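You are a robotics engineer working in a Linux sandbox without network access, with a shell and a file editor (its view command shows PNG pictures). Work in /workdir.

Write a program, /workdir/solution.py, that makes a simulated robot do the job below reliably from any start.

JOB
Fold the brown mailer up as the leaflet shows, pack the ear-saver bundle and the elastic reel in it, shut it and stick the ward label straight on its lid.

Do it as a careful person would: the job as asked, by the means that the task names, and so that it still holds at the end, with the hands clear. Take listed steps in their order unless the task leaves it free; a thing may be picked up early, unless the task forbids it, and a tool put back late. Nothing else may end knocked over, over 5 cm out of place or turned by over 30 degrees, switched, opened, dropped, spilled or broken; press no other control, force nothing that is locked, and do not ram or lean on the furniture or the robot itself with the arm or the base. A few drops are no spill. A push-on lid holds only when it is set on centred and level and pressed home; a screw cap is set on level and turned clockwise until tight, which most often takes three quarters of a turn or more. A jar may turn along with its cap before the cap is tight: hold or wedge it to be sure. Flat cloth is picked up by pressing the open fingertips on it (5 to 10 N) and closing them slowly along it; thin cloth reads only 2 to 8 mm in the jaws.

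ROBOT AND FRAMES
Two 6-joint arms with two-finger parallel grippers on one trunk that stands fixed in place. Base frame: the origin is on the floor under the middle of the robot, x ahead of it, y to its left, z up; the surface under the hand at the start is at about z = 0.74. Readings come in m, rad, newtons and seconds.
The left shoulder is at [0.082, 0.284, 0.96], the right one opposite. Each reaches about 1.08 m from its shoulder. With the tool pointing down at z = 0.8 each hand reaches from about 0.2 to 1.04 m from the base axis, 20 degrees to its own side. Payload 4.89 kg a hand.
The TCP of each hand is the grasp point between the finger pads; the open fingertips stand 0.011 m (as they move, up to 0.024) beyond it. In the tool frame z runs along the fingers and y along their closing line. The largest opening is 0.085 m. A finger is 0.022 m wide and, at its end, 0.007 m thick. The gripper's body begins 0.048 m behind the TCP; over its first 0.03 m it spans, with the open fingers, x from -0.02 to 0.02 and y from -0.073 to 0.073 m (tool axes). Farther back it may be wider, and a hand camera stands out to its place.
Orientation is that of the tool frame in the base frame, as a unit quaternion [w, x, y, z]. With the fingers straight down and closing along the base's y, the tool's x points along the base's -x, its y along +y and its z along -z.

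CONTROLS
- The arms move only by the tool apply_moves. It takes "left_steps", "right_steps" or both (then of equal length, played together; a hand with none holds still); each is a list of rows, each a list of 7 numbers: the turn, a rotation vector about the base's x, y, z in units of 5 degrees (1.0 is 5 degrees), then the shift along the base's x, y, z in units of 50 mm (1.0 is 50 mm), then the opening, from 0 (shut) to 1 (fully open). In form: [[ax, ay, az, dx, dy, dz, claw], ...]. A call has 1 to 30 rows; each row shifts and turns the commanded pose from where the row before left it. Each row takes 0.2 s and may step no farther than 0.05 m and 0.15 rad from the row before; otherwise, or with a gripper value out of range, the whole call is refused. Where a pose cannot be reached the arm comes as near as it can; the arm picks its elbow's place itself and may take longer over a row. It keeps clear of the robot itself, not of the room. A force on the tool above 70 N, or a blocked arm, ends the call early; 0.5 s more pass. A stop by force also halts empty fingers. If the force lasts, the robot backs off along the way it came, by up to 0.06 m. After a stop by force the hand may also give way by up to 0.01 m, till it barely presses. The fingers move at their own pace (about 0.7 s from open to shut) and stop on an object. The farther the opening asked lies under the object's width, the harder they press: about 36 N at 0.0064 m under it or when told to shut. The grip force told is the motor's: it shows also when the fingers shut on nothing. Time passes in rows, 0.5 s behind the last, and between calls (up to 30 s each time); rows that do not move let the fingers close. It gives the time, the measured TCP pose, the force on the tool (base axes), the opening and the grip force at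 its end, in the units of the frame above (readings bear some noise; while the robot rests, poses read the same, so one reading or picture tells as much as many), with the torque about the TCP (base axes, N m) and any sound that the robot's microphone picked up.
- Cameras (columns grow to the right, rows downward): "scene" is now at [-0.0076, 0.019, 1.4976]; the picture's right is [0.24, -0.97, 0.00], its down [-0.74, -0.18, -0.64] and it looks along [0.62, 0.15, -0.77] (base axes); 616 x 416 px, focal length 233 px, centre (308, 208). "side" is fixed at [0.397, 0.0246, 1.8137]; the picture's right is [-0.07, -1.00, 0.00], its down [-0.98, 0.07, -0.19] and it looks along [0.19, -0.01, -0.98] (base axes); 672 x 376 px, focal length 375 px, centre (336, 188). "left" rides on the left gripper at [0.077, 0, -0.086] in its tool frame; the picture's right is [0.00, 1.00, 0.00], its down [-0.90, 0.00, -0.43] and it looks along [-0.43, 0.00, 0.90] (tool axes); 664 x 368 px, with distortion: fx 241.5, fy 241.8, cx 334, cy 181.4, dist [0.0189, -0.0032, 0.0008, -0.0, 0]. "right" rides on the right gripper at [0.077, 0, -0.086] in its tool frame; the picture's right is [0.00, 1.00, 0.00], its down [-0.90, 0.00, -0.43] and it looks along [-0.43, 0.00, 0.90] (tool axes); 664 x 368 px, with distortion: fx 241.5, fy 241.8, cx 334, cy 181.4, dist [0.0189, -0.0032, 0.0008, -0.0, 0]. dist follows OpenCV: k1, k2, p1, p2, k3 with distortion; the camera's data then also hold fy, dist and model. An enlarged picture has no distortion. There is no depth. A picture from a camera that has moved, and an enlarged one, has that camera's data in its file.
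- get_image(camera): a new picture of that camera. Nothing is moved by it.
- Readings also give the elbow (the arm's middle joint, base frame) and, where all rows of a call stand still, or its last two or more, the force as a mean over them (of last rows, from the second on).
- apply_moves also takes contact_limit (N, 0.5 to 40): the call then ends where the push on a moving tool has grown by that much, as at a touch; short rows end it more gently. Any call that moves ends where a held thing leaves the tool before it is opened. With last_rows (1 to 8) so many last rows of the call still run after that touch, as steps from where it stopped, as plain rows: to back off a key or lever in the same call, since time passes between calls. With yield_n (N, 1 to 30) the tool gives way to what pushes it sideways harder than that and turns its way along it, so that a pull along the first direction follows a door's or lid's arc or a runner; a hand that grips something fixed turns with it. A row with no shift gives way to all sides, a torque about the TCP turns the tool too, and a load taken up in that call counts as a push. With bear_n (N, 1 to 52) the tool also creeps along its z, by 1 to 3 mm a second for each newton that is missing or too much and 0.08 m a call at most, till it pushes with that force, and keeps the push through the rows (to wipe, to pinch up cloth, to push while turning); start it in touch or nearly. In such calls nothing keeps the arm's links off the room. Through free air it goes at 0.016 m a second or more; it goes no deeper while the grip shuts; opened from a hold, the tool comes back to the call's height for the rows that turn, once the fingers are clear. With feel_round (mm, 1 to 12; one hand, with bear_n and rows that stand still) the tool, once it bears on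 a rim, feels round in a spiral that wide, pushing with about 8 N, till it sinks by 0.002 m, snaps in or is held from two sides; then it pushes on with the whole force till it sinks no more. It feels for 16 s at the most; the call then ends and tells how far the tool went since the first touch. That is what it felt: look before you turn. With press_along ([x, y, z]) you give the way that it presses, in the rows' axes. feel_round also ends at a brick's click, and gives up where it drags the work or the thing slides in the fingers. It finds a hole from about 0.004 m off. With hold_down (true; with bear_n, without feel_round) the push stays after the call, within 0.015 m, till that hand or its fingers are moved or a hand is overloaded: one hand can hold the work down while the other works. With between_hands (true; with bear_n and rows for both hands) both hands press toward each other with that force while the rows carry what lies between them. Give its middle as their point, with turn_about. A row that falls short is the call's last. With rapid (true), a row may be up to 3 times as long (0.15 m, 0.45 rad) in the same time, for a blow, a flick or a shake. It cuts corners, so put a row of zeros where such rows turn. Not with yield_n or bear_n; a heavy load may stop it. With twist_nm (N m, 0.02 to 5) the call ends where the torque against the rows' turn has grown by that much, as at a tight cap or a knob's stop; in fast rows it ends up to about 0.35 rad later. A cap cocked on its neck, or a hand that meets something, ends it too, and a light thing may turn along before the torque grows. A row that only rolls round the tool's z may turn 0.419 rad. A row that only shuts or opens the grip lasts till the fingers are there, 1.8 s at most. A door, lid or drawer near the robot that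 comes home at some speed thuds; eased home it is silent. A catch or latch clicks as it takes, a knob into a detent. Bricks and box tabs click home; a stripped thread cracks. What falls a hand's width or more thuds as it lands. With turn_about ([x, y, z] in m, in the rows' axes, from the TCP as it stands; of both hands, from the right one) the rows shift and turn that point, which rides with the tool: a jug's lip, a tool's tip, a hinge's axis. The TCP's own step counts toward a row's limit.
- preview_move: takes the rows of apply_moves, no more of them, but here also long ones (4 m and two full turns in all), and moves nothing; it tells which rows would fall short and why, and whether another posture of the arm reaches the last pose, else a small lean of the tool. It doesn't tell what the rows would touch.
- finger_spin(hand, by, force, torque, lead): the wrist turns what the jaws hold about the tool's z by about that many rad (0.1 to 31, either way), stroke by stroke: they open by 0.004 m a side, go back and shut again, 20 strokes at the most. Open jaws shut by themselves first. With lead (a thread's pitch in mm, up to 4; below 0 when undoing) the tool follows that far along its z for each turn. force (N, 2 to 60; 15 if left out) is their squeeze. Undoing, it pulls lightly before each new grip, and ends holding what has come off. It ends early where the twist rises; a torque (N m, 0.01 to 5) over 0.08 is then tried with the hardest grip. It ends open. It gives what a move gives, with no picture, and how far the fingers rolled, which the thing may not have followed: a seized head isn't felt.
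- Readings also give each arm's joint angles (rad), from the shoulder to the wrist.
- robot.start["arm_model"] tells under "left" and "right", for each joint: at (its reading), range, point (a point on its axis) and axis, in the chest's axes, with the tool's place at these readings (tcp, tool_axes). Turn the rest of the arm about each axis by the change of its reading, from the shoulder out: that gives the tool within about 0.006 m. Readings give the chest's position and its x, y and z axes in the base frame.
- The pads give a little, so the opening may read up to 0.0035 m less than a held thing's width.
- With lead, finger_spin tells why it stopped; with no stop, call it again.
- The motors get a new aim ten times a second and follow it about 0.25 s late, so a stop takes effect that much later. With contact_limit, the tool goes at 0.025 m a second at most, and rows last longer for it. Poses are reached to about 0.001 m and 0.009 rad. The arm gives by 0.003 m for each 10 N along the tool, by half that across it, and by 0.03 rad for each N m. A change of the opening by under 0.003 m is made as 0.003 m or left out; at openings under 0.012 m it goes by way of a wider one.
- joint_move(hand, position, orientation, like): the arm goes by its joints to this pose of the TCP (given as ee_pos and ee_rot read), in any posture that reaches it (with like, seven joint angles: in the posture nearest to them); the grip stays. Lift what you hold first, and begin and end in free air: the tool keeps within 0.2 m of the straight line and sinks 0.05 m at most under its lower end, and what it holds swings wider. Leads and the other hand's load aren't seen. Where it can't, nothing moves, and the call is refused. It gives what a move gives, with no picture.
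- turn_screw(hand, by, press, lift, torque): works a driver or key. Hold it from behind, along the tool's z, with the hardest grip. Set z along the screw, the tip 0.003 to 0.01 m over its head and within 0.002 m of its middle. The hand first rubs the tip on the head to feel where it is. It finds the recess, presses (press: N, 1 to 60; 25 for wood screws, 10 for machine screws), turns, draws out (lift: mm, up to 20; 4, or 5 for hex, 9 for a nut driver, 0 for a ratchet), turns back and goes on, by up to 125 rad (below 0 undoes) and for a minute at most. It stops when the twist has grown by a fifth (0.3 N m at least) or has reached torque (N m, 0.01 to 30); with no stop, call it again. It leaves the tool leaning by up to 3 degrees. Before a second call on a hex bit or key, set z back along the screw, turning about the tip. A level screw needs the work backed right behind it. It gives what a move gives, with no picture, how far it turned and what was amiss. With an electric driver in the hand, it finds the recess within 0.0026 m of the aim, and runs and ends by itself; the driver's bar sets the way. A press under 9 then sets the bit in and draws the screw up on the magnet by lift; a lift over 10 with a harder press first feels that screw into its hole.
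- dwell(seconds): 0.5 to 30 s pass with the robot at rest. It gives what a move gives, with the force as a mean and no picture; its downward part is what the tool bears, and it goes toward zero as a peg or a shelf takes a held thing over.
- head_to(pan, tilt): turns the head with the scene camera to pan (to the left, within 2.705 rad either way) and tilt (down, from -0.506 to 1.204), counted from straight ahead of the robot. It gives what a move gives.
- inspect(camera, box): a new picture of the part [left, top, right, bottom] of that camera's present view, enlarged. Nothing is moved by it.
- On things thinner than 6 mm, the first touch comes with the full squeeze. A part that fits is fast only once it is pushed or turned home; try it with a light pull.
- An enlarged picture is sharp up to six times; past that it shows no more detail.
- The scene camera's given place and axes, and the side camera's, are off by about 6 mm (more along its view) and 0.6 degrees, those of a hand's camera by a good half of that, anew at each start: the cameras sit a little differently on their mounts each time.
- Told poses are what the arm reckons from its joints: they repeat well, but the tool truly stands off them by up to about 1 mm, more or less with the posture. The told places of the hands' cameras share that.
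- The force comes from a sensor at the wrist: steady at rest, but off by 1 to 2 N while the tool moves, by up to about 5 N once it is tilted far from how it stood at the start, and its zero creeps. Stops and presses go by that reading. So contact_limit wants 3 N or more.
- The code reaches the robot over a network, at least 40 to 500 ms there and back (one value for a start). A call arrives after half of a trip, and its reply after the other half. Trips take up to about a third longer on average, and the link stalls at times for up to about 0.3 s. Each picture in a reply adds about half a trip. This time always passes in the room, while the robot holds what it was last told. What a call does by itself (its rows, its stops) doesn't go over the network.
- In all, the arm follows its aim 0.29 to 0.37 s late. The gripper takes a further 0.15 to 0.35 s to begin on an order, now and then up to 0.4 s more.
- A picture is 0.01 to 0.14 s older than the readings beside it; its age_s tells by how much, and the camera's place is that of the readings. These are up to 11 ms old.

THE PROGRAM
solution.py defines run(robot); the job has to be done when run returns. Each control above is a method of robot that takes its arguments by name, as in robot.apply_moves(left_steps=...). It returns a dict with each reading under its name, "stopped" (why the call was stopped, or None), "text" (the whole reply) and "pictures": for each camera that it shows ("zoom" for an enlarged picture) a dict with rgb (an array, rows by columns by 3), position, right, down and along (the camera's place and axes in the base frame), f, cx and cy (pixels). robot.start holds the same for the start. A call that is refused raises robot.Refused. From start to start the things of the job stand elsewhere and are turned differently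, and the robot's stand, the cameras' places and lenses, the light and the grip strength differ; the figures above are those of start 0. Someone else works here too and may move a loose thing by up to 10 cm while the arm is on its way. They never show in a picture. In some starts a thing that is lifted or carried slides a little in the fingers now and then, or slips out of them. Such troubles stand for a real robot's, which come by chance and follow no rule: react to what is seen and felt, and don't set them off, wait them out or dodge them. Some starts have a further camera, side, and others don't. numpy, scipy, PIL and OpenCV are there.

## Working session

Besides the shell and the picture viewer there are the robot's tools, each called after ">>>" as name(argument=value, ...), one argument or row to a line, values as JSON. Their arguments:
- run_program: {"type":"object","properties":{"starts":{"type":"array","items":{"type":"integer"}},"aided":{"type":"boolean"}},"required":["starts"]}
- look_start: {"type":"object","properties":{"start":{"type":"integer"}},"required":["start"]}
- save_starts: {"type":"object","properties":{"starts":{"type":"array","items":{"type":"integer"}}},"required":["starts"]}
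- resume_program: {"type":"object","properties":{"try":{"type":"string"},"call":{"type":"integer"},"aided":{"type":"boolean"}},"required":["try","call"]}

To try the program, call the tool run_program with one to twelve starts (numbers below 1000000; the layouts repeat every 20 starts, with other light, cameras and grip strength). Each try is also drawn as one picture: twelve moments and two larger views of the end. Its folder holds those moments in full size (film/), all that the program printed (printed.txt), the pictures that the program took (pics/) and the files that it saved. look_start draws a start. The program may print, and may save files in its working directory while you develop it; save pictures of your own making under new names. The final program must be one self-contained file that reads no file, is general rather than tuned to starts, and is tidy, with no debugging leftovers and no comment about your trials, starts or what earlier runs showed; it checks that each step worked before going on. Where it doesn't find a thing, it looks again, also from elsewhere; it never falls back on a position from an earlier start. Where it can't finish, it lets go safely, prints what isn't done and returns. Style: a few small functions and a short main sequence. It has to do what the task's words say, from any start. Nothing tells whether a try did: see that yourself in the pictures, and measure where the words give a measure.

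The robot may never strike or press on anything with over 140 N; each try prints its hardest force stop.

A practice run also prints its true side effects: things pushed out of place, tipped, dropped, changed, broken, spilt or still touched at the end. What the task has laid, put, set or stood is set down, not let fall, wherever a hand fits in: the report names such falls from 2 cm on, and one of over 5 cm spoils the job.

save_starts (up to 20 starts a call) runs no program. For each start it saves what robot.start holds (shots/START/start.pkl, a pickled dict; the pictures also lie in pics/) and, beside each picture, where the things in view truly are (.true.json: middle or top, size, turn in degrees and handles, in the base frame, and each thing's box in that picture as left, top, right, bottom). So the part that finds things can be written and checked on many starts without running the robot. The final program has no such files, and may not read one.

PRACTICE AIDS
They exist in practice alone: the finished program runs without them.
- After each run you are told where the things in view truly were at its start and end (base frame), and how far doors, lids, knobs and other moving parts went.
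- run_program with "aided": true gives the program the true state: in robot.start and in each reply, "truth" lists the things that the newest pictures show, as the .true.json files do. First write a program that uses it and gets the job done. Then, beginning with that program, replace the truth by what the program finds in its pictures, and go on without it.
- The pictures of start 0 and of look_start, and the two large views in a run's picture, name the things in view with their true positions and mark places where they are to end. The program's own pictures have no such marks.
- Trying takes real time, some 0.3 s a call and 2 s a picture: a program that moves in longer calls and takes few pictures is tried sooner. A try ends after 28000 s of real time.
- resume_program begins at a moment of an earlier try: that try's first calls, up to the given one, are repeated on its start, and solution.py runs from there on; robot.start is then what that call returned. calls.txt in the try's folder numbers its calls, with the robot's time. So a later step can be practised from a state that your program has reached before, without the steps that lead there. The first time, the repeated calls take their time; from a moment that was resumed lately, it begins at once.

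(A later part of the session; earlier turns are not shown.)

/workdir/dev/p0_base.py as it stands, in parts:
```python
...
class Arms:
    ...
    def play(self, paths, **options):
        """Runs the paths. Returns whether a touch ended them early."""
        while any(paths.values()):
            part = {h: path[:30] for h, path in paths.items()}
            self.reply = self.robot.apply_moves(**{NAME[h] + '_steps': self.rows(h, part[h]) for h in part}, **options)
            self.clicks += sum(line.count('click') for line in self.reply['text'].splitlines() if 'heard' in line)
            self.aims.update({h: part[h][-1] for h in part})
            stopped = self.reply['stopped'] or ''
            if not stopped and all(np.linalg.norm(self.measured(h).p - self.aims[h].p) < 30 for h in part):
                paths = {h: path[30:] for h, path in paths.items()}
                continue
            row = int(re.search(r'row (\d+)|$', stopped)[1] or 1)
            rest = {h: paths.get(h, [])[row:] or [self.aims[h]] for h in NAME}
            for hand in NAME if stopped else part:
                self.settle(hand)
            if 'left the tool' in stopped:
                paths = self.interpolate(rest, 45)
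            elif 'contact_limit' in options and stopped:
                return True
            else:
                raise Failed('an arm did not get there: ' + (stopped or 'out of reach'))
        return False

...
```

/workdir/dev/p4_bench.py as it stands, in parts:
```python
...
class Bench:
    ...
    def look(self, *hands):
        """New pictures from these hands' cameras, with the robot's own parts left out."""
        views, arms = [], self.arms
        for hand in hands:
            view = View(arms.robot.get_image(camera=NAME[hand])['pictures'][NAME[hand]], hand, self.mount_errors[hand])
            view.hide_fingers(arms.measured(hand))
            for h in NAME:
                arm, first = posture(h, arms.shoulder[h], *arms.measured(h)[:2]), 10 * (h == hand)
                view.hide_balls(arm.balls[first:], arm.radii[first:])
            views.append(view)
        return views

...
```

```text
truly, at the end (base frame, m): brown mailer middle [0.232, -0.407, 0.747], turned -90.0 degrees; ear-saver bundle middle [0.297, -0.36, 0.749], turned -90.0 degrees; brown mailer inside top [0.236, -0.407, 0.75], turned -90.0 degrees; elastic reel middle [0.654, -0.119, 0.749], turned -114.0 degrees; ward label middle [0.501, -0.752, 0.815], turned -54.0 degrees; brown mailer tuck flap middle [0.206, -0.408, 0.944], turned to -4.6 degrees (shut 90.0, open 0.0); brown mailer lid middle [0.243, -0.408, 0.87], turned to 13.3 degrees (shut 90.0, open 0.0); brown mailer left lid wing middle [0.244, -0.292, 0.871], turned to 0.1 degrees (shut 90.0, open 0.0); brown mailer left wall top middle [0.217, -0.307, 0.808], turned to 92.6 degrees (shut 90.0, open 0.0); brown mailer right lid wing middle [0.243, -0.523, 0.87], turned to 0.5 degrees (shut 90.0, open 0.0); brown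 mailer back wall middle [0.278, -0.408, 0.792], turned to 91.0 degrees (shut 90.0, open 0.0); brown mailer left back ear middle [0.255, -0.307, 0.784], turned to 89.5 degrees (shut 90.0, open 0.0); brown mailer left inner wall middle [0.224, -0.311, 0.778], turned to 86.7 degrees (shut 90.0, open 0.0); brown mailer left outer wall middle [0.225, -0.304, 0.778], turned to 89.6 degrees (shut 90.0, open 0.0); brown mailer right wall top middle [0.216, -0.508, 0.808], turned to 93.7 degrees (shut 90.0, open 0.0); brown mailer left front ear middle [0.195, -0.307, 0.769], turned to 89.5 degrees (shut 90.0, open 0.0)
truly, parts that move: brown mailer right back ear turns from 90 (shut) to 0 (open) degrees: 0 at the start, -63.5 to 158.1 on the way, 89.5 at the end; brown mailer right outer wall turns from 90 (shut) to 0 (open) degrees: -0 at the start, -0 to 90.4 on the way, 89.6 at the end; brown mailer back wall turns from 90 (shut) to 0 (open) degrees: -0 at the start, -0 to 157.6 on the way, 91 at the end; brown mailer right lid wing turns from 90 (shut) to 0 (open) degrees: 0 at the start, 0 to 0.7 on the way, 0.5 at the end; brown mailer right wall top turns from 90 (shut) to 0 (open) degrees: 0 at the start, 0 to 98.4 on the way, 93.7 at the end; brown mailer right inner wall turns from 90 (shut) to 0 (open) degrees: 0 at the start, 0 to 106.5 on the way, 85.5 at the end; brown mailer lid turns from 90 (shut) to 0 (open) degrees: -0 at the start, -0.4 to 30.9 on the way, 13.3 at the end; brown mailer right front ear turns from 90 (shut) to 0 (open) degrees: -0 at the start, -0.2 to 158.5 on the way, 89.5 at the end
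Done: finding the things.
Done: folding front and back wall.
Done: folding the side walls.
Stopped: an arm did not get there: stopped in row 2 (left hand): the force on the tool passed its limit at 96 N (the readings are from after the stop); the commanded pose is now the measured one. Not done: packing, shutting the lid, sticking the label on.

start 1004: the program ran to its end; ended at 731 s after 293 calls; force stops 0; side effects: none; picture: runs/070_start1004/film.png
truly, at the start (base frame, m): brown mailer middle [0.655, 0.111, 0.741], turned -67.0 degrees; ear-saver bundle middle [0.416, 0.267, 0.749], turned -156.0 degrees; brown mailer inside top [0.659, 0.113, 0.743], turned -67.0 degrees; elastic reel middle [0.516, 0.423, 0.749], turned -49.0 degrees; ward label middle [0.894, -0.134, 0.815], turned -76.0 degrees; brown mailer right inner wall middle [0.733, -0.077, 0.741], turned to 0.0 degrees (shut 90.0, open 0.0); brown mailer right front ear middle [0.623, -0.038, 0.741], turned to -0.0 degrees (shut 90.0, open 0.0); brown mailer right wall top middle [0.72, -0.046, 0.741], turned to 0.0 degrees (shut 90.0, open 0.0); brown mailer right outer wall middle [0.707, -0.014, 0.741], turned to -0.0 degrees (shut 90.0, open 0.0); brown mailer right back ear middle [0.783, 0.029, 0.741], turned to 0.0 degrees (shut 90.0, open 0.0); brown mailer front wall middle [0.574, 0.077, 0.741], turned to 0.0 degrees (shut 90.0, open 0.0); brown mailer left inner wall middle [0.577, 0.3, 0.741], turned to 0.0 degrees (shut 90.0, open 0.0); label feeder middle [0.94, -0.122, 0.777], turned -76.0 degrees; brown mailer left wall top middle [0.59, 0.268, 0.741], turned to 0.0 degrees (shut 90.0, open 0.0); brown mailer left outer wall middle [0.603, 0.236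, 0.741], turned to -0.0 degrees (shut 90.0, open 0.0); brown mailer left back ear middle [0.687, 0.26, 0.741], turned to 0.0 degrees (shut 90.0, open 0.0)
truly, at the end (base frame, m): brown mailer middle [0.661, -0.017, 0.741], turned -77.0 degrees; ear-saver bundle middle [0.63, -0.02, 0.752], turned 102.0 degrees; brown mailer inside top [0.665, -0.016, 0.743], turned -77.0 degrees; elastic reel middle [0.678, -0.013, 0.752], turned -40.0 degrees; ward label middle [0.661, -0.039, 0.804], turned -78.0 degrees; brown mailer left wall top middle [0.639, 0.08, 0.804], turned to 91.9 degrees (shut 90.0, open 0.0); brown mailer right wall top middle [0.683, -0.115, 0.804], turned to 93.3 degrees (shut 90.0, open 0.0); brown mailer left front ear middle [0.608, 0.073, 0.772], turned to 89.5 degrees (shut 90.0, open 0.0); brown mailer right front ear middle [0.652, -0.122, 0.772], turned to 89.5 degrees (shut 90.0, open 0.0); brown mailer left outer wall middle [0.638, 0.084, 0.773], turned to 89.6 degrees (shut 90.0, open 0.0); brown mailer right outer wall middle [0.684, -0.118, 0.773], turned to 89.6 degrees (shut 90.0, open 0.0); brown mailer left lid wing middle [0.643, 0.068, 0.78], turned to 103.2 degrees (shut 90.0, open 0.0); brown mailer left inner wall middle [0.64, 0.077, 0.773], turned to 87.4 degrees (shut 90.0, open 0.0); brown mailer right lid wing middle [0.682, -0.101, 0.78], turned to 103.2 degrees (shut 90.0, open 0.0); brown mailer right inner wall middle [0.683, -0.111, 0.773], turned to 86.1 degrees (shut 90.0, open 0.0); brown mailer left back ear middle [0.669, 0.087, 0.771], turned to 89.5 degrees (shut 90.0, open 0.0)
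truly, parts that move: brown mailer right inner wall turns from 90 (shut) to 0 (open) degrees: 0 at the start, 0 to 95.1 on the way, 86.1 at the end; brown mailer right front ear turns from 90 (shut) to 0 (open) degrees: -0 at the start, -1.4 to 162.7 on the way, 89.5 at the end; brown mailer right wall top turns from 90 (shut) to 0 (open) degrees: 0 at the start, 0 to 98.7 on the way, 93.3 at the end; brown mailer right outer wall turns from 90 (shut) to 0 (open) degrees: -0 at the start, -0 to 90.4 on the way, 89.6 at the end; brown mailer right back ear turns from 90 (shut) to 0 (open) degrees: 0 at the start, -62.8 to 153.1 on the way, 89.5 at the end; brown mailer front wall turns from 90 (shut) to 0 (open) degrees: 0 at the start, 0 to 135.1 on the way, 89.4 at the end; brown mailer left inner wall turns from 90 (shut) to 0 (open) degrees: 0 at the start, 0 to 100.1 on the way, 87.4 at the end; brown mailer left wall top turns from 90 (shut) to 0 (open) degrees: 0 at the start, -1 to 97.4 on the way, 91.9 at the end
Done: finding the things.
Done: folding front and back wall.
Done: folding the side walls.
Done: packing.
Done: shutting the lid.
Done: sticking the label on.
The mailer is folded, packed, shut and labelled.

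start 1005: the program ran to its end; ended at 619 s after 250 calls; force stops 0; side effects: none; picture: runs/070_start1005/film.png
truly, at the start (base frame, m): brown mailer middle [0.598, -0.018, 0.741], turned -62.0 degrees; ear-saver bundle middle [0.405, 0.177, 0.749], turned -76.0 degrees; brown mailer inside top [0.602, -0.016, 0.743], turned -62.0 degrees; elastic reel middle [0.499, 0.27, 0.749], turned 144.0 degrees; ward label middle [0.895, -0.205, 0.815], turned -66.0 degrees; brown mailer right front ear middle [0.581, -0.169, 0.741], turned to -0.0 degrees (shut 90.0, open 0.0); brown mailer right wall top middle [0.678, -0.168, 0.741], turned to 0.0 degrees (shut 90.0, open 0.0); brown mailer right inner wall middle [0.694, -0.198, 0.741], turned to 0.0 degrees (shut 90.0, open 0.0); brown mailer right outer wall middle [0.662, -0.137, 0.741], turned to -0.0 degrees (shut 90.0, open 0.0); brown mailer left lid wing middle [0.699, 0.166, 0.741], turned to 0.0 degrees (shut 90.0, open 0.0); brown mailer left back ear middle [0.616, 0.133, 0.741], turned to 0.0 degrees (shut 90.0, open 0.0); brown mailer right back ear middle [0.734, -0.088, 0.741], turned to 0.0 degrees (shut 90.0, open 0.0); brown mailer front wall middle [0.521, -0.06, 0.741], turned to 0.0 degrees (shut 90.0, open 0.0); brown mailer left inner wall middle [0.502, 0.162, 0.741], turned to 0.0 degrees (shut 90.0, open 0.0); brown mailer left wall top middle [0.519, 0.132, 0.741], turned to 0.0 degrees (shut 90.0, open 0.0); brown mailer left outer wall middle [0.535, 0.101, 0.741], turned to -0.0 degrees (shut 90.0, open 0.0)
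truly, at the end (base frame, m): brown mailer middle [0.625, -0.105, 0.741], turned -77.0 degrees; ear-saver bundle middle [0.6, -0.111, 0.752], turned -77.0 degrees; brown mailer inside top [0.629, -0.104, 0.743], turned -77.0 degrees; elastic reel middle [0.644, -0.101, 0.752], turned 159.0 degrees; ward label middle [0.626, -0.125, 0.804], turned -78.0 degrees; brown mailer left wall top middle [0.603, -0.007, 0.804], turned to 92.2 degrees (shut 90.0, open 0.0); brown mailer right wall top middle [0.648, -0.202, 0.804], turned to 92.6 degrees (shut 90.0, open 0.0); brown mailer left front ear middle [0.572, -0.015, 0.772], turned to 89.5 degrees (shut 90.0, open 0.0); brown mailer right front ear middle [0.617, -0.21, 0.772], turned to 89.5 degrees (shut 90.0, open 0.0); brown mailer left outer wall middle [0.602, -0.004, 0.773], turned to 89.6 degrees (shut 90.0, open 0.0); brown mailer right outer wall middle [0.649, -0.206, 0.773], turned to 89.6 degrees (shut 90.0, open 0.0); brown mailer left lid wing middle [0.607, -0.02, 0.78], turned to 103.2 degrees (shut 90.0, open 0.0); brown mailer left inner wall middle [0.603, -0.011, 0.773], turned to 87.2 degrees (shut 90.0, open 0.0); brown mailer right lid wing middle [0.646, -0.189, 0.78], turned to 103.2 degrees (shut 90.0, open 0.0); brown mailer right inner wall middle [0.647, -0.199, 0.773], turned to 86.7 degrees (shut 90.0, open 0.0); brown mailer left back ear middle [0.633, 0.0, 0.771], turned to 89.5 degrees (shut 90.0, open 0.0)
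truly, parts that move: brown mailer right front ear turns from 90 (shut) to 0 (open) degrees: -0 at the start, -0.2 to 162.1 on the way, 89.5 at the end; brown mailer right wall top turns from 90 (shut) to 0 (open) degrees: 0 at the start, 0 to 99.5 on the way, 92.6 at the end; brown mailer right inner wall turns from 90 (shut) to 0 (open) degrees: 0 at the start, 0 to 100 on the way, 86.7 at the end; brown mailer right outer wall turns from 90 (shut) to 0 (open) degrees: -0 at the start, -0 to 90.4 on the way, 89.6 at the end; brown mailer left lid wing turns from 90 (shut) to 0 (open) degrees: 0 at the start, -0.1 to 172 on the way, 103.2 at the end; brown mailer left back ear turns from 90 (shut) to 0 (open) degrees: 0 at the start, -63.6 to 151.7 on the way, 89.5 at the end; brown mailer right back ear turns from 90 (shut) to 0 (open) degrees: 0 at the start, -63.8 to 158.4 on the way, 89.5 at the end; brown mailer front wall turns from 90 (shut) to 0 (open) degrees: 0 at the start, 0 to 134 on the way, 89.4 at the end
Done: finding the things.
Done: folding front and back wall.
Done: folding the side walls.
Done: packing.
Done: shutting the lid.
Done: sticking the label on.
The mailer is folded, packed, shut and labelled.

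start 1007: the program ran to its end; ended at 715 s after 298 calls; force stops 0; side effects: none; picture: runs/070_start1007/film.png
truly, at the start (base frame, m): brown mailer middle [0.704, -0.059, 0.741], turned 20.0 degrees; ear-saver bundle middle [0.41, 0.151, 0.749], turned -7.0 degrees; brown mailer inside top [0.703, -0.055, 0.743], turned 20.0 degrees; elastic reel middle [0.704, 0.297, 0.749], turned -171.0 degrees; ward label middle [0.916, -0.299, 0.815], turned -39.0 degrees; brown mailer left front ear middle [0.616, -0.182, 0.741], turned to -0.0 degrees (shut 90.0, open 0.0); brown mailer tuck flap middle [0.618, 0.183, 0.741], turned to -0.0 degrees (shut 90.0, open 0.0); brown mailer left outer wall middle [0.577, -0.104, 0.741], turned to -0.0 degrees (shut 90.0, open 0.0); brown mailer front wall middle [0.734, -0.142, 0.741], turned to 0.0 degrees (shut 90.0, open 0.0); brown mailer left wall top middle [0.544, -0.116, 0.741], turned to -0.0 degrees (shut 90.0, open 0.0); brown mailer left inner wall middle [0.512, -0.127, 0.741], turned to -0.0 degrees (shut 90.0, open 0.0); brown mailer lid middle [0.646, 0.105, 0.741], turned to -0.0 degrees (shut 90.0, open 0.0); brown mailer left back ear middle [0.558, -0.019, 0.741], turned to 0.0 degrees (shut 90.0, open 0.0); brown mailer right lid wing middle [0.754, 0.145, 0.741], turned to 0.0 degrees (shut 90.0, open 0.0); brown mailer back wall middle [0.675, 0.024, 0.741], turned to -0.0 degrees (shut 90.0, open 0.0); brown mailer left lid wing middle [0.537, 0.067, 0.741], turned to 0.0 degrees (shut 90.0, open 0.0)
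truly, at the end (base frame, m): brown mailer middle [0.656, -0.054, 0.741], turned -84.0 degrees; ear-saver bundle middle [0.629, -0.054, 0.752], turned -84.0 degrees; brown mailer inside top [0.66, -0.053, 0.743], turned -84.0 degrees; elastic reel middle [0.676, -0.052, 0.752], turned -163.0 degrees; ward label middle [0.654, -0.073, 0.804], turned -83.0 degrees; brown mailer left wall top middle [0.646, 0.046, 0.804], turned to 92.3 degrees (shut 90.0, open 0.0); brown mailer right wall top middle [0.667, -0.153, 0.804], turned to 94.1 degrees (shut 90.0, open 0.0); brown mailer left front ear middle [0.614, 0.043, 0.772], turned to 89.5 degrees (shut 90.0, open 0.0); brown mailer right front ear middle [0.635, -0.157, 0.772], turned to 89.5 degrees (shut 90.0, open 0.0); brown mailer left outer wall middle [0.645, 0.049, 0.773], turned to 89.6 degrees (shut 90.0, open 0.0); brown mailer right outer wall middle [0.667, -0.157, 0.773], turned to 89.6 degrees (shut 90.0, open 0.0); brown mailer left lid wing middle [0.648, 0.033, 0.78], turned to 103.2 degrees (shut 90.0, open 0.0); brown mailer left inner wall middle [0.646, 0.042, 0.773], turned to 87.1 degrees (shut 90.0, open 0.0); brown mailer right lid wing middle [0.666, -0.14, 0.78], turned to 103.2 degrees (shut 90.0, open 0.0); brown mailer right inner wall middle [0.666, -0.15, 0.773], turned to 85.2 degrees (shut 90.0, open 0.0); brown mailer left back ear middle [0.676, 0.049, 0.771], turned to 89.5 degrees (shut 90.0, open 0.0)
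truly, parts that move: brown mailer left front ear turns from 90 (shut) to 0 (open) degrees: -0 at the start, -0.5 to 158.6 on the way, 89.5 at the end; brown mailer tuck flap turns from 90 (shut) to 0 (open) degrees: -0 at the start, -0 to 111.6 on the way, 88.1 at the end; brown mailer left outer wall turns from 90 (shut) to 0 (open) degrees: -0 at the start, -0 to 90.5 on the way, 89.6 at the end; brown mailer front wall turns from 90 (shut) to 0 (open) degrees: 0 at the start, 0 to 134.4 on the way, 89.4 at the end; brown mailer left wall top turns from 90 (shut) to 0 (open) degrees: -0 at the start, -0.9 to 98 on the way, 92.3 at the end; brown mailer left inner wall turns from 90 (shut) to 0 (open) degrees: -0 at the start, -0 to 97.4 on the way, 87.1 at the end; brown mailer lid turns from 90 (shut) to 0 (open) degrees: -0 at the start, -1.2 to 91.5 on the way, 91.5 at the end; brown mailer left back ear turns from 90 (shut) to 0 (open) degrees: 0 at the start, -63 to 154.2 on the way, 89.5 at the end
Done: finding the things.
Done: folding front and back wall.
Done: folding the side walls.
Done: packing.
Done: shutting the lid.
Done: sticking the label on.
The mailer is folded, packed, shut and labelled.

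start 1008: the program ran to its end; ended at 746 s after 297 calls; force stops 0; side effects: none; picture: runs/070_start1008/film.png
truly, at the start (base frame, m): brown mailer middle [0.658, -0.007, 0.741], turned -36.0 degrees; ear-saver bundle middle [0.498, 0.345, 0.749], turned 109.0 degrees; brown mailer inside top [0.661, -0.004, 0.743], turned -36.0 degrees; elastic reel middle [0.743, 0.418, 0.749], turned 103.0 degrees; ward label middle [0.892, -0.279, 0.815], turned -8.0 degrees; brown mailer left lid wing middle [0.669, 0.202, 0.741], turned to 0.0 degrees (shut 90.0, open 0.0); brown mailer front wall middle [0.606, -0.077, 0.741], turned to -0.0 degrees (shut 90.0, open 0.0); brown mailer left back ear middle [0.609, 0.137, 0.741], turned to 0.0 degrees (shut 90.0, open 0.0); brown mailer right front ear middle [0.707, -0.151, 0.741], turned to -0.0 degrees (shut 90.0, open 0.0); brown mailer left front ear middle [0.506, -0.002, 0.741], turned to -0.0 degrees (shut 90.0, open 0.0); brown mailer left inner wall middle [0.494, 0.114, 0.741], turned to 0.0 degrees (shut 90.0, open 0.0); brown mailer left wall top middle [0.521, 0.094, 0.741], turned to 0.0 degrees (shut 90.0, open 0.0); brown mailer lid middle [0.762, 0.134, 0.741], turned to -0.0 degrees (shut 90.0, open 0.0); brown mailer tuck flap middle [0.811, 0.2, 0.741], turned to -0.0 degrees (shut 90.0, open 0.0); brown mailer left outer wall middle [0.55, 0.073, 0.741], turned to -0.0 degrees (shut 90.0, open 0.0); brown mailer right outer wall middle [0.767, -0.087, 0.741], turned to -0.0 degrees (shut 90.0, open 0.0)
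truly, at the end (base frame, m): brown mailer middle [0.62, 0.06, 0.741], turned -83.0 degrees; ear-saver bundle middle [0.594, 0.057, 0.752], turned 96.0 degrees; brown mailer inside top [0.624, 0.06, 0.743], turned -83.0 degrees; elastic reel middle [0.64, 0.062, 0.752], turned 80.0 degrees; ward label middle [0.618, 0.042, 0.804], turned -84.0 degrees; brown mailer left wall top middle [0.608, 0.159, 0.804], turned to 92.0 degrees (shut 90.0, open 0.0); brown mailer right wall top middle [0.632, -0.04, 0.804], turned to 90.7 degrees (shut 90.0, open 0.0); brown mailer left front ear middle [0.576, 0.155, 0.772], turned to 89.5 degrees (shut 90.0, open 0.0); brown mailer left outer wall middle [0.607, 0.163, 0.773], turned to 89.6 degrees (shut 90.0, open 0.0); brown mailer right outer wall middle [0.632, -0.043, 0.773], turned to 89.6 degrees (shut 90.0, open 0.0); brown mailer left lid wing middle [0.61, 0.146, 0.78], turned to 103.2 degrees (shut 90.0, open 0.0); brown mailer right lid wing middle [0.631, -0.026, 0.78], turned to 103.2 degrees (shut 90.0, open 0.0); brown mailer left inner wall middle [0.608, 0.155, 0.773], turned to 87.4 degrees (shut 90.0, open 0.0); brown mailer right inner wall middle [0.631, -0.036, 0.773], turned to 88.6 degrees (shut 90.0, open 0.0); brown mailer left back ear middle [0.638, 0.163, 0.771], turned to 89.5 degrees (shut 90.0, open 0.0); brown mailer right back ear middle [0.662, -0.036, 0.771], turned to 89.5 degrees (shut 90.0, open 0.0)
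truly, parts that move: brown mailer left lid wing turns from 90 (shut) to 0 (open) degrees: 0 at the start, 0 to 172 on the way, 103.2 at the end; brown mailer front wall turns from 90 (shut) to 0 (open) degrees: -0 at the start, -0 to 134.5 on the way, 89.4 at the end; brown mailer left back ear turns from 90 (shut) to 0 (open) degrees: 0 at the start, -63.3 to 152.2 on the way, 89.5 at the end; brown mailer right front ear turns from 90 (shut) to 0 (open) degrees: -0 at the start, -0.6 to 162.3 on the way, 89.5 at the end; brown mailer left front ear turns from 90 (shut) to 0 (open) degrees: -0 at the start, -0.6 to 155.9 on the way, 89.5 at the end; brown mailer left inner wall turns from 90 (shut) to 0 (open) degrees: 0 at the start, 0 to 97.8 on the way, 87.4 at the end; brown mailer left wall top turns from 90 (shut) to 0 (open) degrees: 0 at the start, -1 to 97.6 on the way, 92 at the end; brown mailer lid turns from 90 (shut) to 0 (open) degrees: -0 at the start, -1.2 to 91.5 on the way, 91.5 at the end
Done: finding the things.
Done: folding front and back wall.
Done: folding the side walls.
Done: packing.
Done: shutting the lid.
Done: sticking the label on.
The mailer is folded, packed, shut and labelled.

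start 1009: the program ran to its end; ended at 694 s after 275 calls; force stops 0; side effects: none; picture: runs/070_start1009/film.png
truly, at the start (base frame, m): brown mailer middle [0.737, 0.005, 0.741], turned -57.0 degrees; ear-saver bundle middle [0.705, 0.285, 0.749], turned 14.0 degrees; brown mailer inside top [0.74, 0.008, 0.743], turned -57.0 degrees; elastic reel middle [0.579, 0.333, 0.749], turned -4.0 degrees; ward label middle [0.976, -0.243, 0.815], turned -31.0 degrees; brown mailer left inner wall middle [0.626, 0.176, 0.741], turned to 0.0 degrees (shut 90.0, open 0.0); brown mailer left wall top middle [0.644, 0.148, 0.741], turned to 0.0 degrees (shut 90.0, open 0.0); brown mailer left outer wall middle [0.663, 0.118, 0.741], turned to -0.0 degrees (shut 90.0, open 0.0); brown mailer front wall middle [0.664, -0.043, 0.741], turned to 0.0 degrees (shut 90.0, open 0.0); brown mailer left front ear middle [0.596, 0.063, 0.741], turned to -0.0 degrees (shut 90.0, open 0.0); brown mailer left back ear middle [0.741, 0.157, 0.741], turned to 0.0 degrees (shut 90.0, open 0.0); brown mailer right front ear middle [0.733, -0.147, 0.741], turned to -0.0 degrees (shut 90.0, open 0.0); brown mailer left lid wing middle [0.82, 0.198, 0.741], turned to 0.0 degrees (shut 90.0, open 0.0); brown mailer right outer wall middle [0.811, -0.108, 0.741], turned to -0.0 degrees (shut 90.0, open 0.0); brown mailer right wall top middle [0.83, -0.137, 0.741], turned to 0.0 degrees (shut 90.0, open 0.0); brown mailer right inner wall middle [0.849, -0.165, 0.741], turned to 0.0 degrees (shut 90.0, open 0.0)
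truly, at the end (base frame, m): brown mailer middle [0.744, -0.078, 0.741], turned -82.0 degrees; ear-saver bundle middle [0.718, -0.08, 0.752], turned -82.0 degrees; brown mailer inside top [0.748, -0.077, 0.743], turned -82.0 degrees; elastic reel middle [0.765, -0.075, 0.752], turned -1.0 degrees; ward label middle [0.743, -0.098, 0.804], turned -82.0 degrees; brown mailer left wall top middle [0.731, 0.021, 0.804], turned to 92.3 degrees (shut 90.0, open 0.0); brown mailer right wall top middle [0.757, -0.177, 0.804], turned to 92.5 degrees (shut 90.0, open 0.0); brown mailer left front ear middle [0.7, 0.017, 0.772], turned to 89.5 degrees (shut 90.0, open 0.0); brown mailer right front ear middle [0.726, -0.181, 0.772], turned to 89.5 degrees (shut 90.0, open 0.0); brown mailer left outer wall middle [0.731, 0.025, 0.773], turned to 89.6 degrees (shut 90.0, open 0.0); brown mailer right outer wall middle [0.758, -0.181, 0.773], turned to 89.6 degrees (shut 90.0, open 0.0); brown mailer left lid wing middle [0.734, 0.008, 0.78], turned to 103.2 degrees (shut 90.0, open 0.0); brown mailer left inner wall middle [0.732, 0.018, 0.773], turned to 87.1 degrees (shut 90.0, open 0.0); brown mailer right lid wing middle [0.757, -0.164, 0.78], turned to 103.2 degrees (shut 90.0, open 0.0); brown mailer right inner wall middle [0.757, -0.173, 0.773], turned to 86.9 degrees (shut 90.0, open 0.0); brown mailer left back ear middle [0.762, 0.025, 0.771], turned to 89.5 degrees (shut 90.0, open 0.0)
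truly, parts that move: brown mailer left inner wall turns from 90 (shut) to 0 (open) degrees: 0 at the start, 0 to 100.4 on the way, 87.1 at the end; brown mailer left wall top turns from 90 (shut) to 0 (open) degrees: 0 at the start, -0.8 to 98.1 on the way, 92.3 at the end; brown mailer left outer wall turns from 90 (shut) to 0 (open) degrees: -0 at the start, -0.1 to 90.4 on the way, 89.6 at the end; brown mailer front wall turns from 90 (shut) to 0 (open) degrees: 0 at the start, -0.2 to 132.5 on the way, 89.4 at the end; brown mailer left front ear turns from 90 (shut) to 0 (open) degrees: -0 at the start, -0.1 to 158.2 on the way, 89.5 at the end; brown mailer left back ear turns from 90 (shut) to 0 (open) degrees: 0 at the start, -62.5 to 152.5 on the way, 89.5 at the end; brown mailer right front ear turns from 90 (shut) to 0 (open) degrees: -0 at the start, -0.3 to 161.7 on the way, 89.5 at the end; brown mailer left lid wing turns from 90 (shut) to 0 (open) degrees: 0 at the start, 0 to 172 on the way, 103.2 at the end
Done: finding the things.
Done: folding front and back wall.
Done: folding the side walls.
Done: packing.
Done: shutting the lid.
Done: sticking the label on.
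The mailer is folded, packed, shut and labelled.

start 1011: the program ran to its end; ended at 168 s after 57 calls; force stops 1, the hardest at 70 N; side effects: none; picture: runs/070_start1011/film.png
truly, at the start (base frame, m): brown mailer middle [0.409, -0.354, 0.741], turned -150.0 degrees; ear-saver bundle middle [0.382, -0.084, 0.749], turned -46.0 degrees; brown mailer inside top [0.411, -0.357, 0.743], turned -150.0 degrees; elastic reel middle [0.52, -0.038, 0.749], turned -13.0 degrees; ward label middle [0.295, -0.737, 0.815], turned -57.0 degrees; brown mailer tuck flap middle [0.537, -0.577, 0.741], turned to -0.0 degrees (shut 90.0, open 0.0); label feeder middle [0.335, -0.711, 0.777], turned -57.0 degrees; brown mailer right lid wing middle [0.396, -0.563, 0.741], turned to 0.0 degrees (shut 90.0, open 0.0); brown mailer lid middle [0.496, -0.505, 0.741], turned to -0.0 degrees (shut 90.0, open 0.0); brown mailer right back ear middle [0.344, -0.491, 0.741], turned to 0.0 degrees (shut 90.0, open 0.0); brown mailer back wall middle [0.453, -0.43, 0.741], turned to -0.0 degrees (shut 90.0, open 0.0); brown mailer left lid wing middle [0.596, -0.448, 0.741], turned to 0.0 degrees (shut 90.0, open 0.0); brown mailer left front ear middle [0.475, -0.217, 0.741], turned to -0.0 degrees (shut 90.0, open 0.0); brown mailer left back ear middle [0.561, -0.367, 0.741], turned to 0.0 degrees (shut 90.0, open 0.0); brown mailer right outer wall middle [0.292, -0.421, 0.741], turned to -0.0 degrees (shut 90.0, open 0.0); brown mailer left wall top middle [0.557, -0.27, 0.741], turned to 0.0 degrees (shut 90.0, open 0.0)
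truly, at the end (base frame, m): brown mailer middle [0.407, -0.28, 0.742], turned -144.0 degrees; ear-saver bundle middle [0.582, -0.64, 0.749], turned 30.0 degrees; brown mailer inside top [0.409, -0.284, 0.743], turned -144.0 degrees; elastic reel middle [0.418, -0.639, 0.749], turned 164.0 degrees; ward label middle [0.295, -0.737, 0.815], turned -57.0 degrees; brown mailer left back ear middle [0.559, -0.277, 0.742], turned to 0.5 degrees (shut 90.0, open 0.0); brown mailer left lid wing middle [0.603, -0.354, 0.742], turned to 0.5 degrees (shut 90.0, open 0.0); brown mailer left outer wall middle [0.516, -0.201, 0.742], turned to 0.6 degrees (shut 90.0, open 0.0); brown mailer left wall top middle [0.544, -0.18, 0.742], turned to 0.1 degrees (shut 90.0, open 0.0); brown mailer back wall middle [0.459, -0.352, 0.742], turned to 0.0 degrees (shut 90.0, open 0.0); brown mailer lid middle [0.51, -0.422, 0.742], turned to -0.0 degrees (shut 90.0, open 0.0); brown mailer left inner wall middle [0.572, -0.16, 0.743], turned to 0.0 degrees (shut 90.0, open 0.0); leaflet middle [0.788, -0.405, 0.873], turned -91.0 degrees; brown mailer right back ear middle [0.357, -0.424, 0.742], turned to 0.2 degrees (shut 90.0, open 0.0); brown mailer right lid wing middle [0.417, -0.49, 0.742], turned to 0.1 degrees (shut 90.0, open 0.0); brown mailer tuck flap middle [0.558, -0.488, 0.742], turned to 0.3 degrees (shut 90.0, open 0.0)
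truly, parts that move: brown mailer tuck flap turns from 90 (shut) to 0 (open) degrees: -0 at the start, -0 to 0.3 on the way, 0.3 at the end; brown mailer right lid wing turns from 90 (shut) to 0 (open) degrees: 0 at the start, 0 to 0.4 on the way, 0.1 at the end; brown mailer lid turns from 90 (shut) to 0 (open) degrees: -0 at the start, -0 to -0 on the way, -0 at the end; brown mailer right back ear turns from 90 (shut) to 0 (open) degrees: 0 at the start, 0 to 0.3 on the way, 0.2 at the end; brown mailer back wall turns from 90 (shut) to 0 (open) degrees: -0 at the start, -0 to -0 on the way, 0 at the end; brown mailer left lid wing turns from 90 (shut) to 0 (open) degrees: 0 at the start, 0 to 0.5 on the way, 0.5 at the end; brown mailer left front ear turns from 90 (shut) to 0 (open) degrees: -0 at the start, -0 to 0.1 on the way, 0.1 at the end; brown mailer left back ear turns from 90 (shut) to 0 (open) degrees: 0 at the start, 0 to 0.5 on the way, 0.5 at the end
Done: finding the things.
The left hand could not be lifted clear.
Stopped: an arm did not get there: stopped in row 7 (right hand): the force on the tool passed its limit at 70 N (the readings are from after the stop); the commanded pose is now the measured one. Not done: folding front and back wall, folding the side walls, packing, shutting the lid, sticking the label on.

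start 1026: the program ran to its end; ended at 651 s after 268 calls; force stops 0; side effects: none; picture: runs/070_start1026/film.png
truly, at the start (base frame, m): brown mailer middle [0.487, -0.344, 0.741], turned -83.0 degrees; ear-saver bundle middle [0.702, -0.015, 0.749], turned -1.0 degrees; brown mailer inside top [0.491, -0.343, 0.743], turned -83.0 degrees; elastic reel middle [0.577, -0.093, 0.749], turned 73.0 degrees; ward label middle [0.564, -0.657, 0.815], turned -111.0 degrees; brown mailer left inner wall middle [0.463, -0.141, 0.741], turned to 0.0 degrees (shut 90.0, open 0.0); brown mailer left wall top middle [0.467, -0.175, 0.741], turned to 0.0 degrees (shut 90.0, open 0.0); brown mailer left back ear middle [0.558, -0.209, 0.741], turned to 0.0 degrees (shut 90.0, open 0.0); label feeder middle [0.609, -0.674, 0.777], turned -111.0 degrees; brown mailer left lid wing middle [0.647, -0.208, 0.741], turned to 0.0 degrees (shut 90.0, open 0.0); brown mailer left outer wall middle [0.471, -0.21, 0.741], turned to -0.0 degrees (shut 90.0, open 0.0); brown mailer right inner wall middle [0.512, -0.546, 0.741], turned to 0.0 degrees (shut 90.0, open 0.0); brown mailer right wall top middle [0.508, -0.512, 0.741], turned to 0.0 degrees (shut 90.0, open 0.0); brown mailer right outer wall middle [0.503, -0.478, 0.741], turned to -0.0 degrees (shut 90.0, open 0.0); brown mailer right back ear middle [0.588, -0.457, 0.741], turned to 0.0 degrees (shut 90.0, open 0.0); brown mailer left front ear middle [0.386, -0.23, 0.741], turned to -0.0 degrees (shut 90.0, open 0.0)
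truly, at the end (base frame, m): brown mailer middle [0.418, -0.057, 0.741], turned -103.0 degrees; ear-saver bundle middle [0.392, -0.048, 0.752], turned -102.0 degrees; brown mailer inside top [0.422, -0.058, 0.743], turned -103.0 degrees; elastic reel middle [0.435, -0.06, 0.752], turned 33.0 degrees; ward label middle [0.41, -0.076, 0.804], turned -103.0 degrees; brown mailer left wall top middle [0.441, 0.041, 0.804], turned to 92.5 degrees (shut 90.0, open 0.0); brown mailer right wall top middle [0.396, -0.154, 0.804], turned to 93.2 degrees (shut 90.0, open 0.0); brown mailer left front ear middle [0.41, 0.048, 0.772], turned to 89.5 degrees (shut 90.0, open 0.0); brown mailer right front ear middle [0.365, -0.147, 0.772], turned to 89.5 degrees (shut 90.0, open 0.0); brown mailer left outer wall middle [0.441, 0.044, 0.773], turned to 89.6 degrees (shut 90.0, open 0.0); brown mailer right outer wall middle [0.395, -0.158, 0.773], turned to 89.6 degrees (shut 90.0, open 0.0); brown mailer left lid wing middle [0.439, 0.028, 0.78], turned to 103.2 degrees (shut 90.0, open 0.0); brown mailer left inner wall middle [0.44, 0.037, 0.773], turned to 86.8 degrees (shut 90.0, open 0.0); brown mailer right lid wing middle [0.4, -0.142, 0.78], turned to 103.2 degrees (shut 90.0, open 0.0); brown mailer right inner wall middle [0.397, -0.151, 0.773], turned to 86.1 degrees (shut 90.0, open 0.0); brown mailer left back ear middle [0.471, 0.034, 0.771], turned to 89.5 degrees (shut 90.0, open 0.0)
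truly, parts that move: brown mailer left inner wall turns from 90 (shut) to 0 (open) degrees: 0 at the start, 0 to 99.7 on the way, 86.8 at the end; brown mailer left wall top turns from 90 (shut) to 0 (open) degrees: 0 at the start, -0.9 to 99.6 on the way, 92.5 at the end; brown mailer left back ear turns from 90 (shut) to 0 (open) degrees: 0 at the start, -64.2 to 157.9 on the way, 89.5 at the end; brown mailer left lid wing turns from 90 (shut) to 0 (open) degrees: 0 at the start, 0 to 172 on the way, 103.2 at the end; brown mailer left outer wall turns from 90 (shut) to 0 (open) degrees: -0 at the start, -0 to 90.4 on the way, 89.6 at the end; brown mailer right inner wall turns from 90 (shut) to 0 (open) degrees: 0 at the start, 0 to 100.7 on the way, 86.1 at the end; brown mailer right wall top turns from 90 (shut) to 0 (open) degrees: 0 at the start, 0 to 97.9 on the way, 93.2 at the end; brown mailer right outer wall turns from 90 (shut) to 0 (open) degrees: -0 at the start, -0 to 90.4 on the way, 89.6 at the end
Done: finding the things.
Done: folding front and back wall.
Done: folding the side walls.
Done: packing.
Done: shutting the lid.
Done: sticking the label on.
The mailer is folded, packed, shut and labelled.
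```

```bash
cd /workdir/runs; for d in 070_*; do echo "$d: $(tail -1 $d/printed.txt)"; done; ls 070_start1001/pics | tail -12 | tr '\n' ' '
```

```text
070_start1001: The mailer is folded, packed, shut and labelled.
070_start1002: The mailer is folded, packed, shut and labelled.
070_start1003: Stopped: an arm did not get there: stopped in row 2 (left hand): the force on the tool passed its limit at 96 N (the readings are from after the stop); the commanded pose is now the measured one. Not done: packing, shutting the lid, sticking the label on.
070_start1004: The mailer is folded, packed, shut and labelled.
070_start1005: The mailer is folded, packed, shut and labelled.
070_start1007: The mailer is folded, packed, shut and labelled.
070_start1008: The mailer is folded, packed, shut and labelled.
070_start1009: The mailer is folded, packed, shut and labelled.
070_start1011: Stopped: an arm did not get there: stopped in row 7 (right hand): the force on the tool passed its limit at 70 N (the readings are from after the stop); the commanded pose is now the measured one. Not done: folding front and back wall, folding the side walls, packing, shutting the lid, sticking the label on.
070_start1026: The mailer is folded, packed, shut and labelled.
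267_right.json 267_right.png 276_left.json 276_left.png 279_left.json 279_left.png 299_left.json 299_left.png 301_left.json 301_left.png 302_right.json 302_right.png 
```

```bash
cd /workdir/runs; tail -14 070_start1011/calls.txt | tr '\n' ';'; echo; tail -32 070_start1003/calls.txt | sed 's/apply_moves/m/; s/get_image/i/' | tr '\n' ';'; echo; ls 070_start1011/pics | grep png | tr '\n' ' '; ls 070_start1003/pics | grep png | tail -8 | tr '\n' ' '; ls 070_start1011/film 070_start1003/film | tr '\n' ' '; python - <<'E'
from PIL import Image
import glob,numpy as np
ims=[Image.open(f).convert('RGB').resize((520,351)) for r in ('1011','1003') for f in sorted(glob.glob(f'/workdir/runs/070_start{r}/film/*.png'))[-2:]]
Image.fromarray(np.vstack([np.hstack(ims[:2]),np.hstack(ims[2:])])).save('/tmp/a.png')
E
```

```text
44 130.5 s apply_moves;45 132.3 s apply_moves;46 137.6 s apply_moves;47 138.8 s apply_moves;48 141.2 s apply_moves;49 141.5 s get_image;50 142.0 s get_image;51 152.5 s apply_moves;52 152.9 s get_image;53 153.4 s get_image;54 157.3 s apply_moves;55 159.8 s apply_moves;56 163.6 s apply_moves;57 167.8 s apply_moves;
188 517.1 s m;189 519.5 s m;190 519.8 s i;191 520.3 s i;192 553.6 s m;193 554.0 s i;194 556.0 s m;195 556.4 s i;196 559.0 s m;197 561.3 s m;198 562.9 s m;199 567.0 s m;200 568.1 s m;201 570.6 s m;202 572.3 s m;203 573.8 s m;204 575.5 s m;205 575.9 s i;206 578.5 s m;207 578.8 s i;208 581.2 s m;209 581.5 s i;210 584.3 s m;211 586.8 s m;212 588.3 s m;213 592.7 s m;214 599.9 s m;215 603.9 s m;216 605.1 s m;217 606.4 s m;218 610.3 s m;219 612.3 s m;
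000_left.png 000_right.png 000_scene.png 000_side.png 002_left.png 003_right.png 006_left.png 007_right.png 011_right.png 014_right.png 017_right.png 019_right.png 032_right.png 036_right.png 039_right.png 052_right.png 055_left.png 056_right.png 063_left.png 064_right.png 067_left.png 068_right.png 201_right.png 222_left.png 223_right.png 226_left.png 228_left.png 238_left.png 240_left.png 242_left.png 070_start1003/film: 00_0s.png 01_49s.png 02_71s.png 03_113s.png 04_147s.png 05_192s.png 06_235s.png 07_277s.png 08_339s.png 09_423s.png 10_501s.png 11_612s.png  070_start1011/film: 00_0s.png 01_39s.png 02_45s.png 03_57s.png 04_66s.png 05_79s.png 06_84s.png 07_100s.png 08_106s.png 09_138s.png 10_153s.png 11_168s.png 
```

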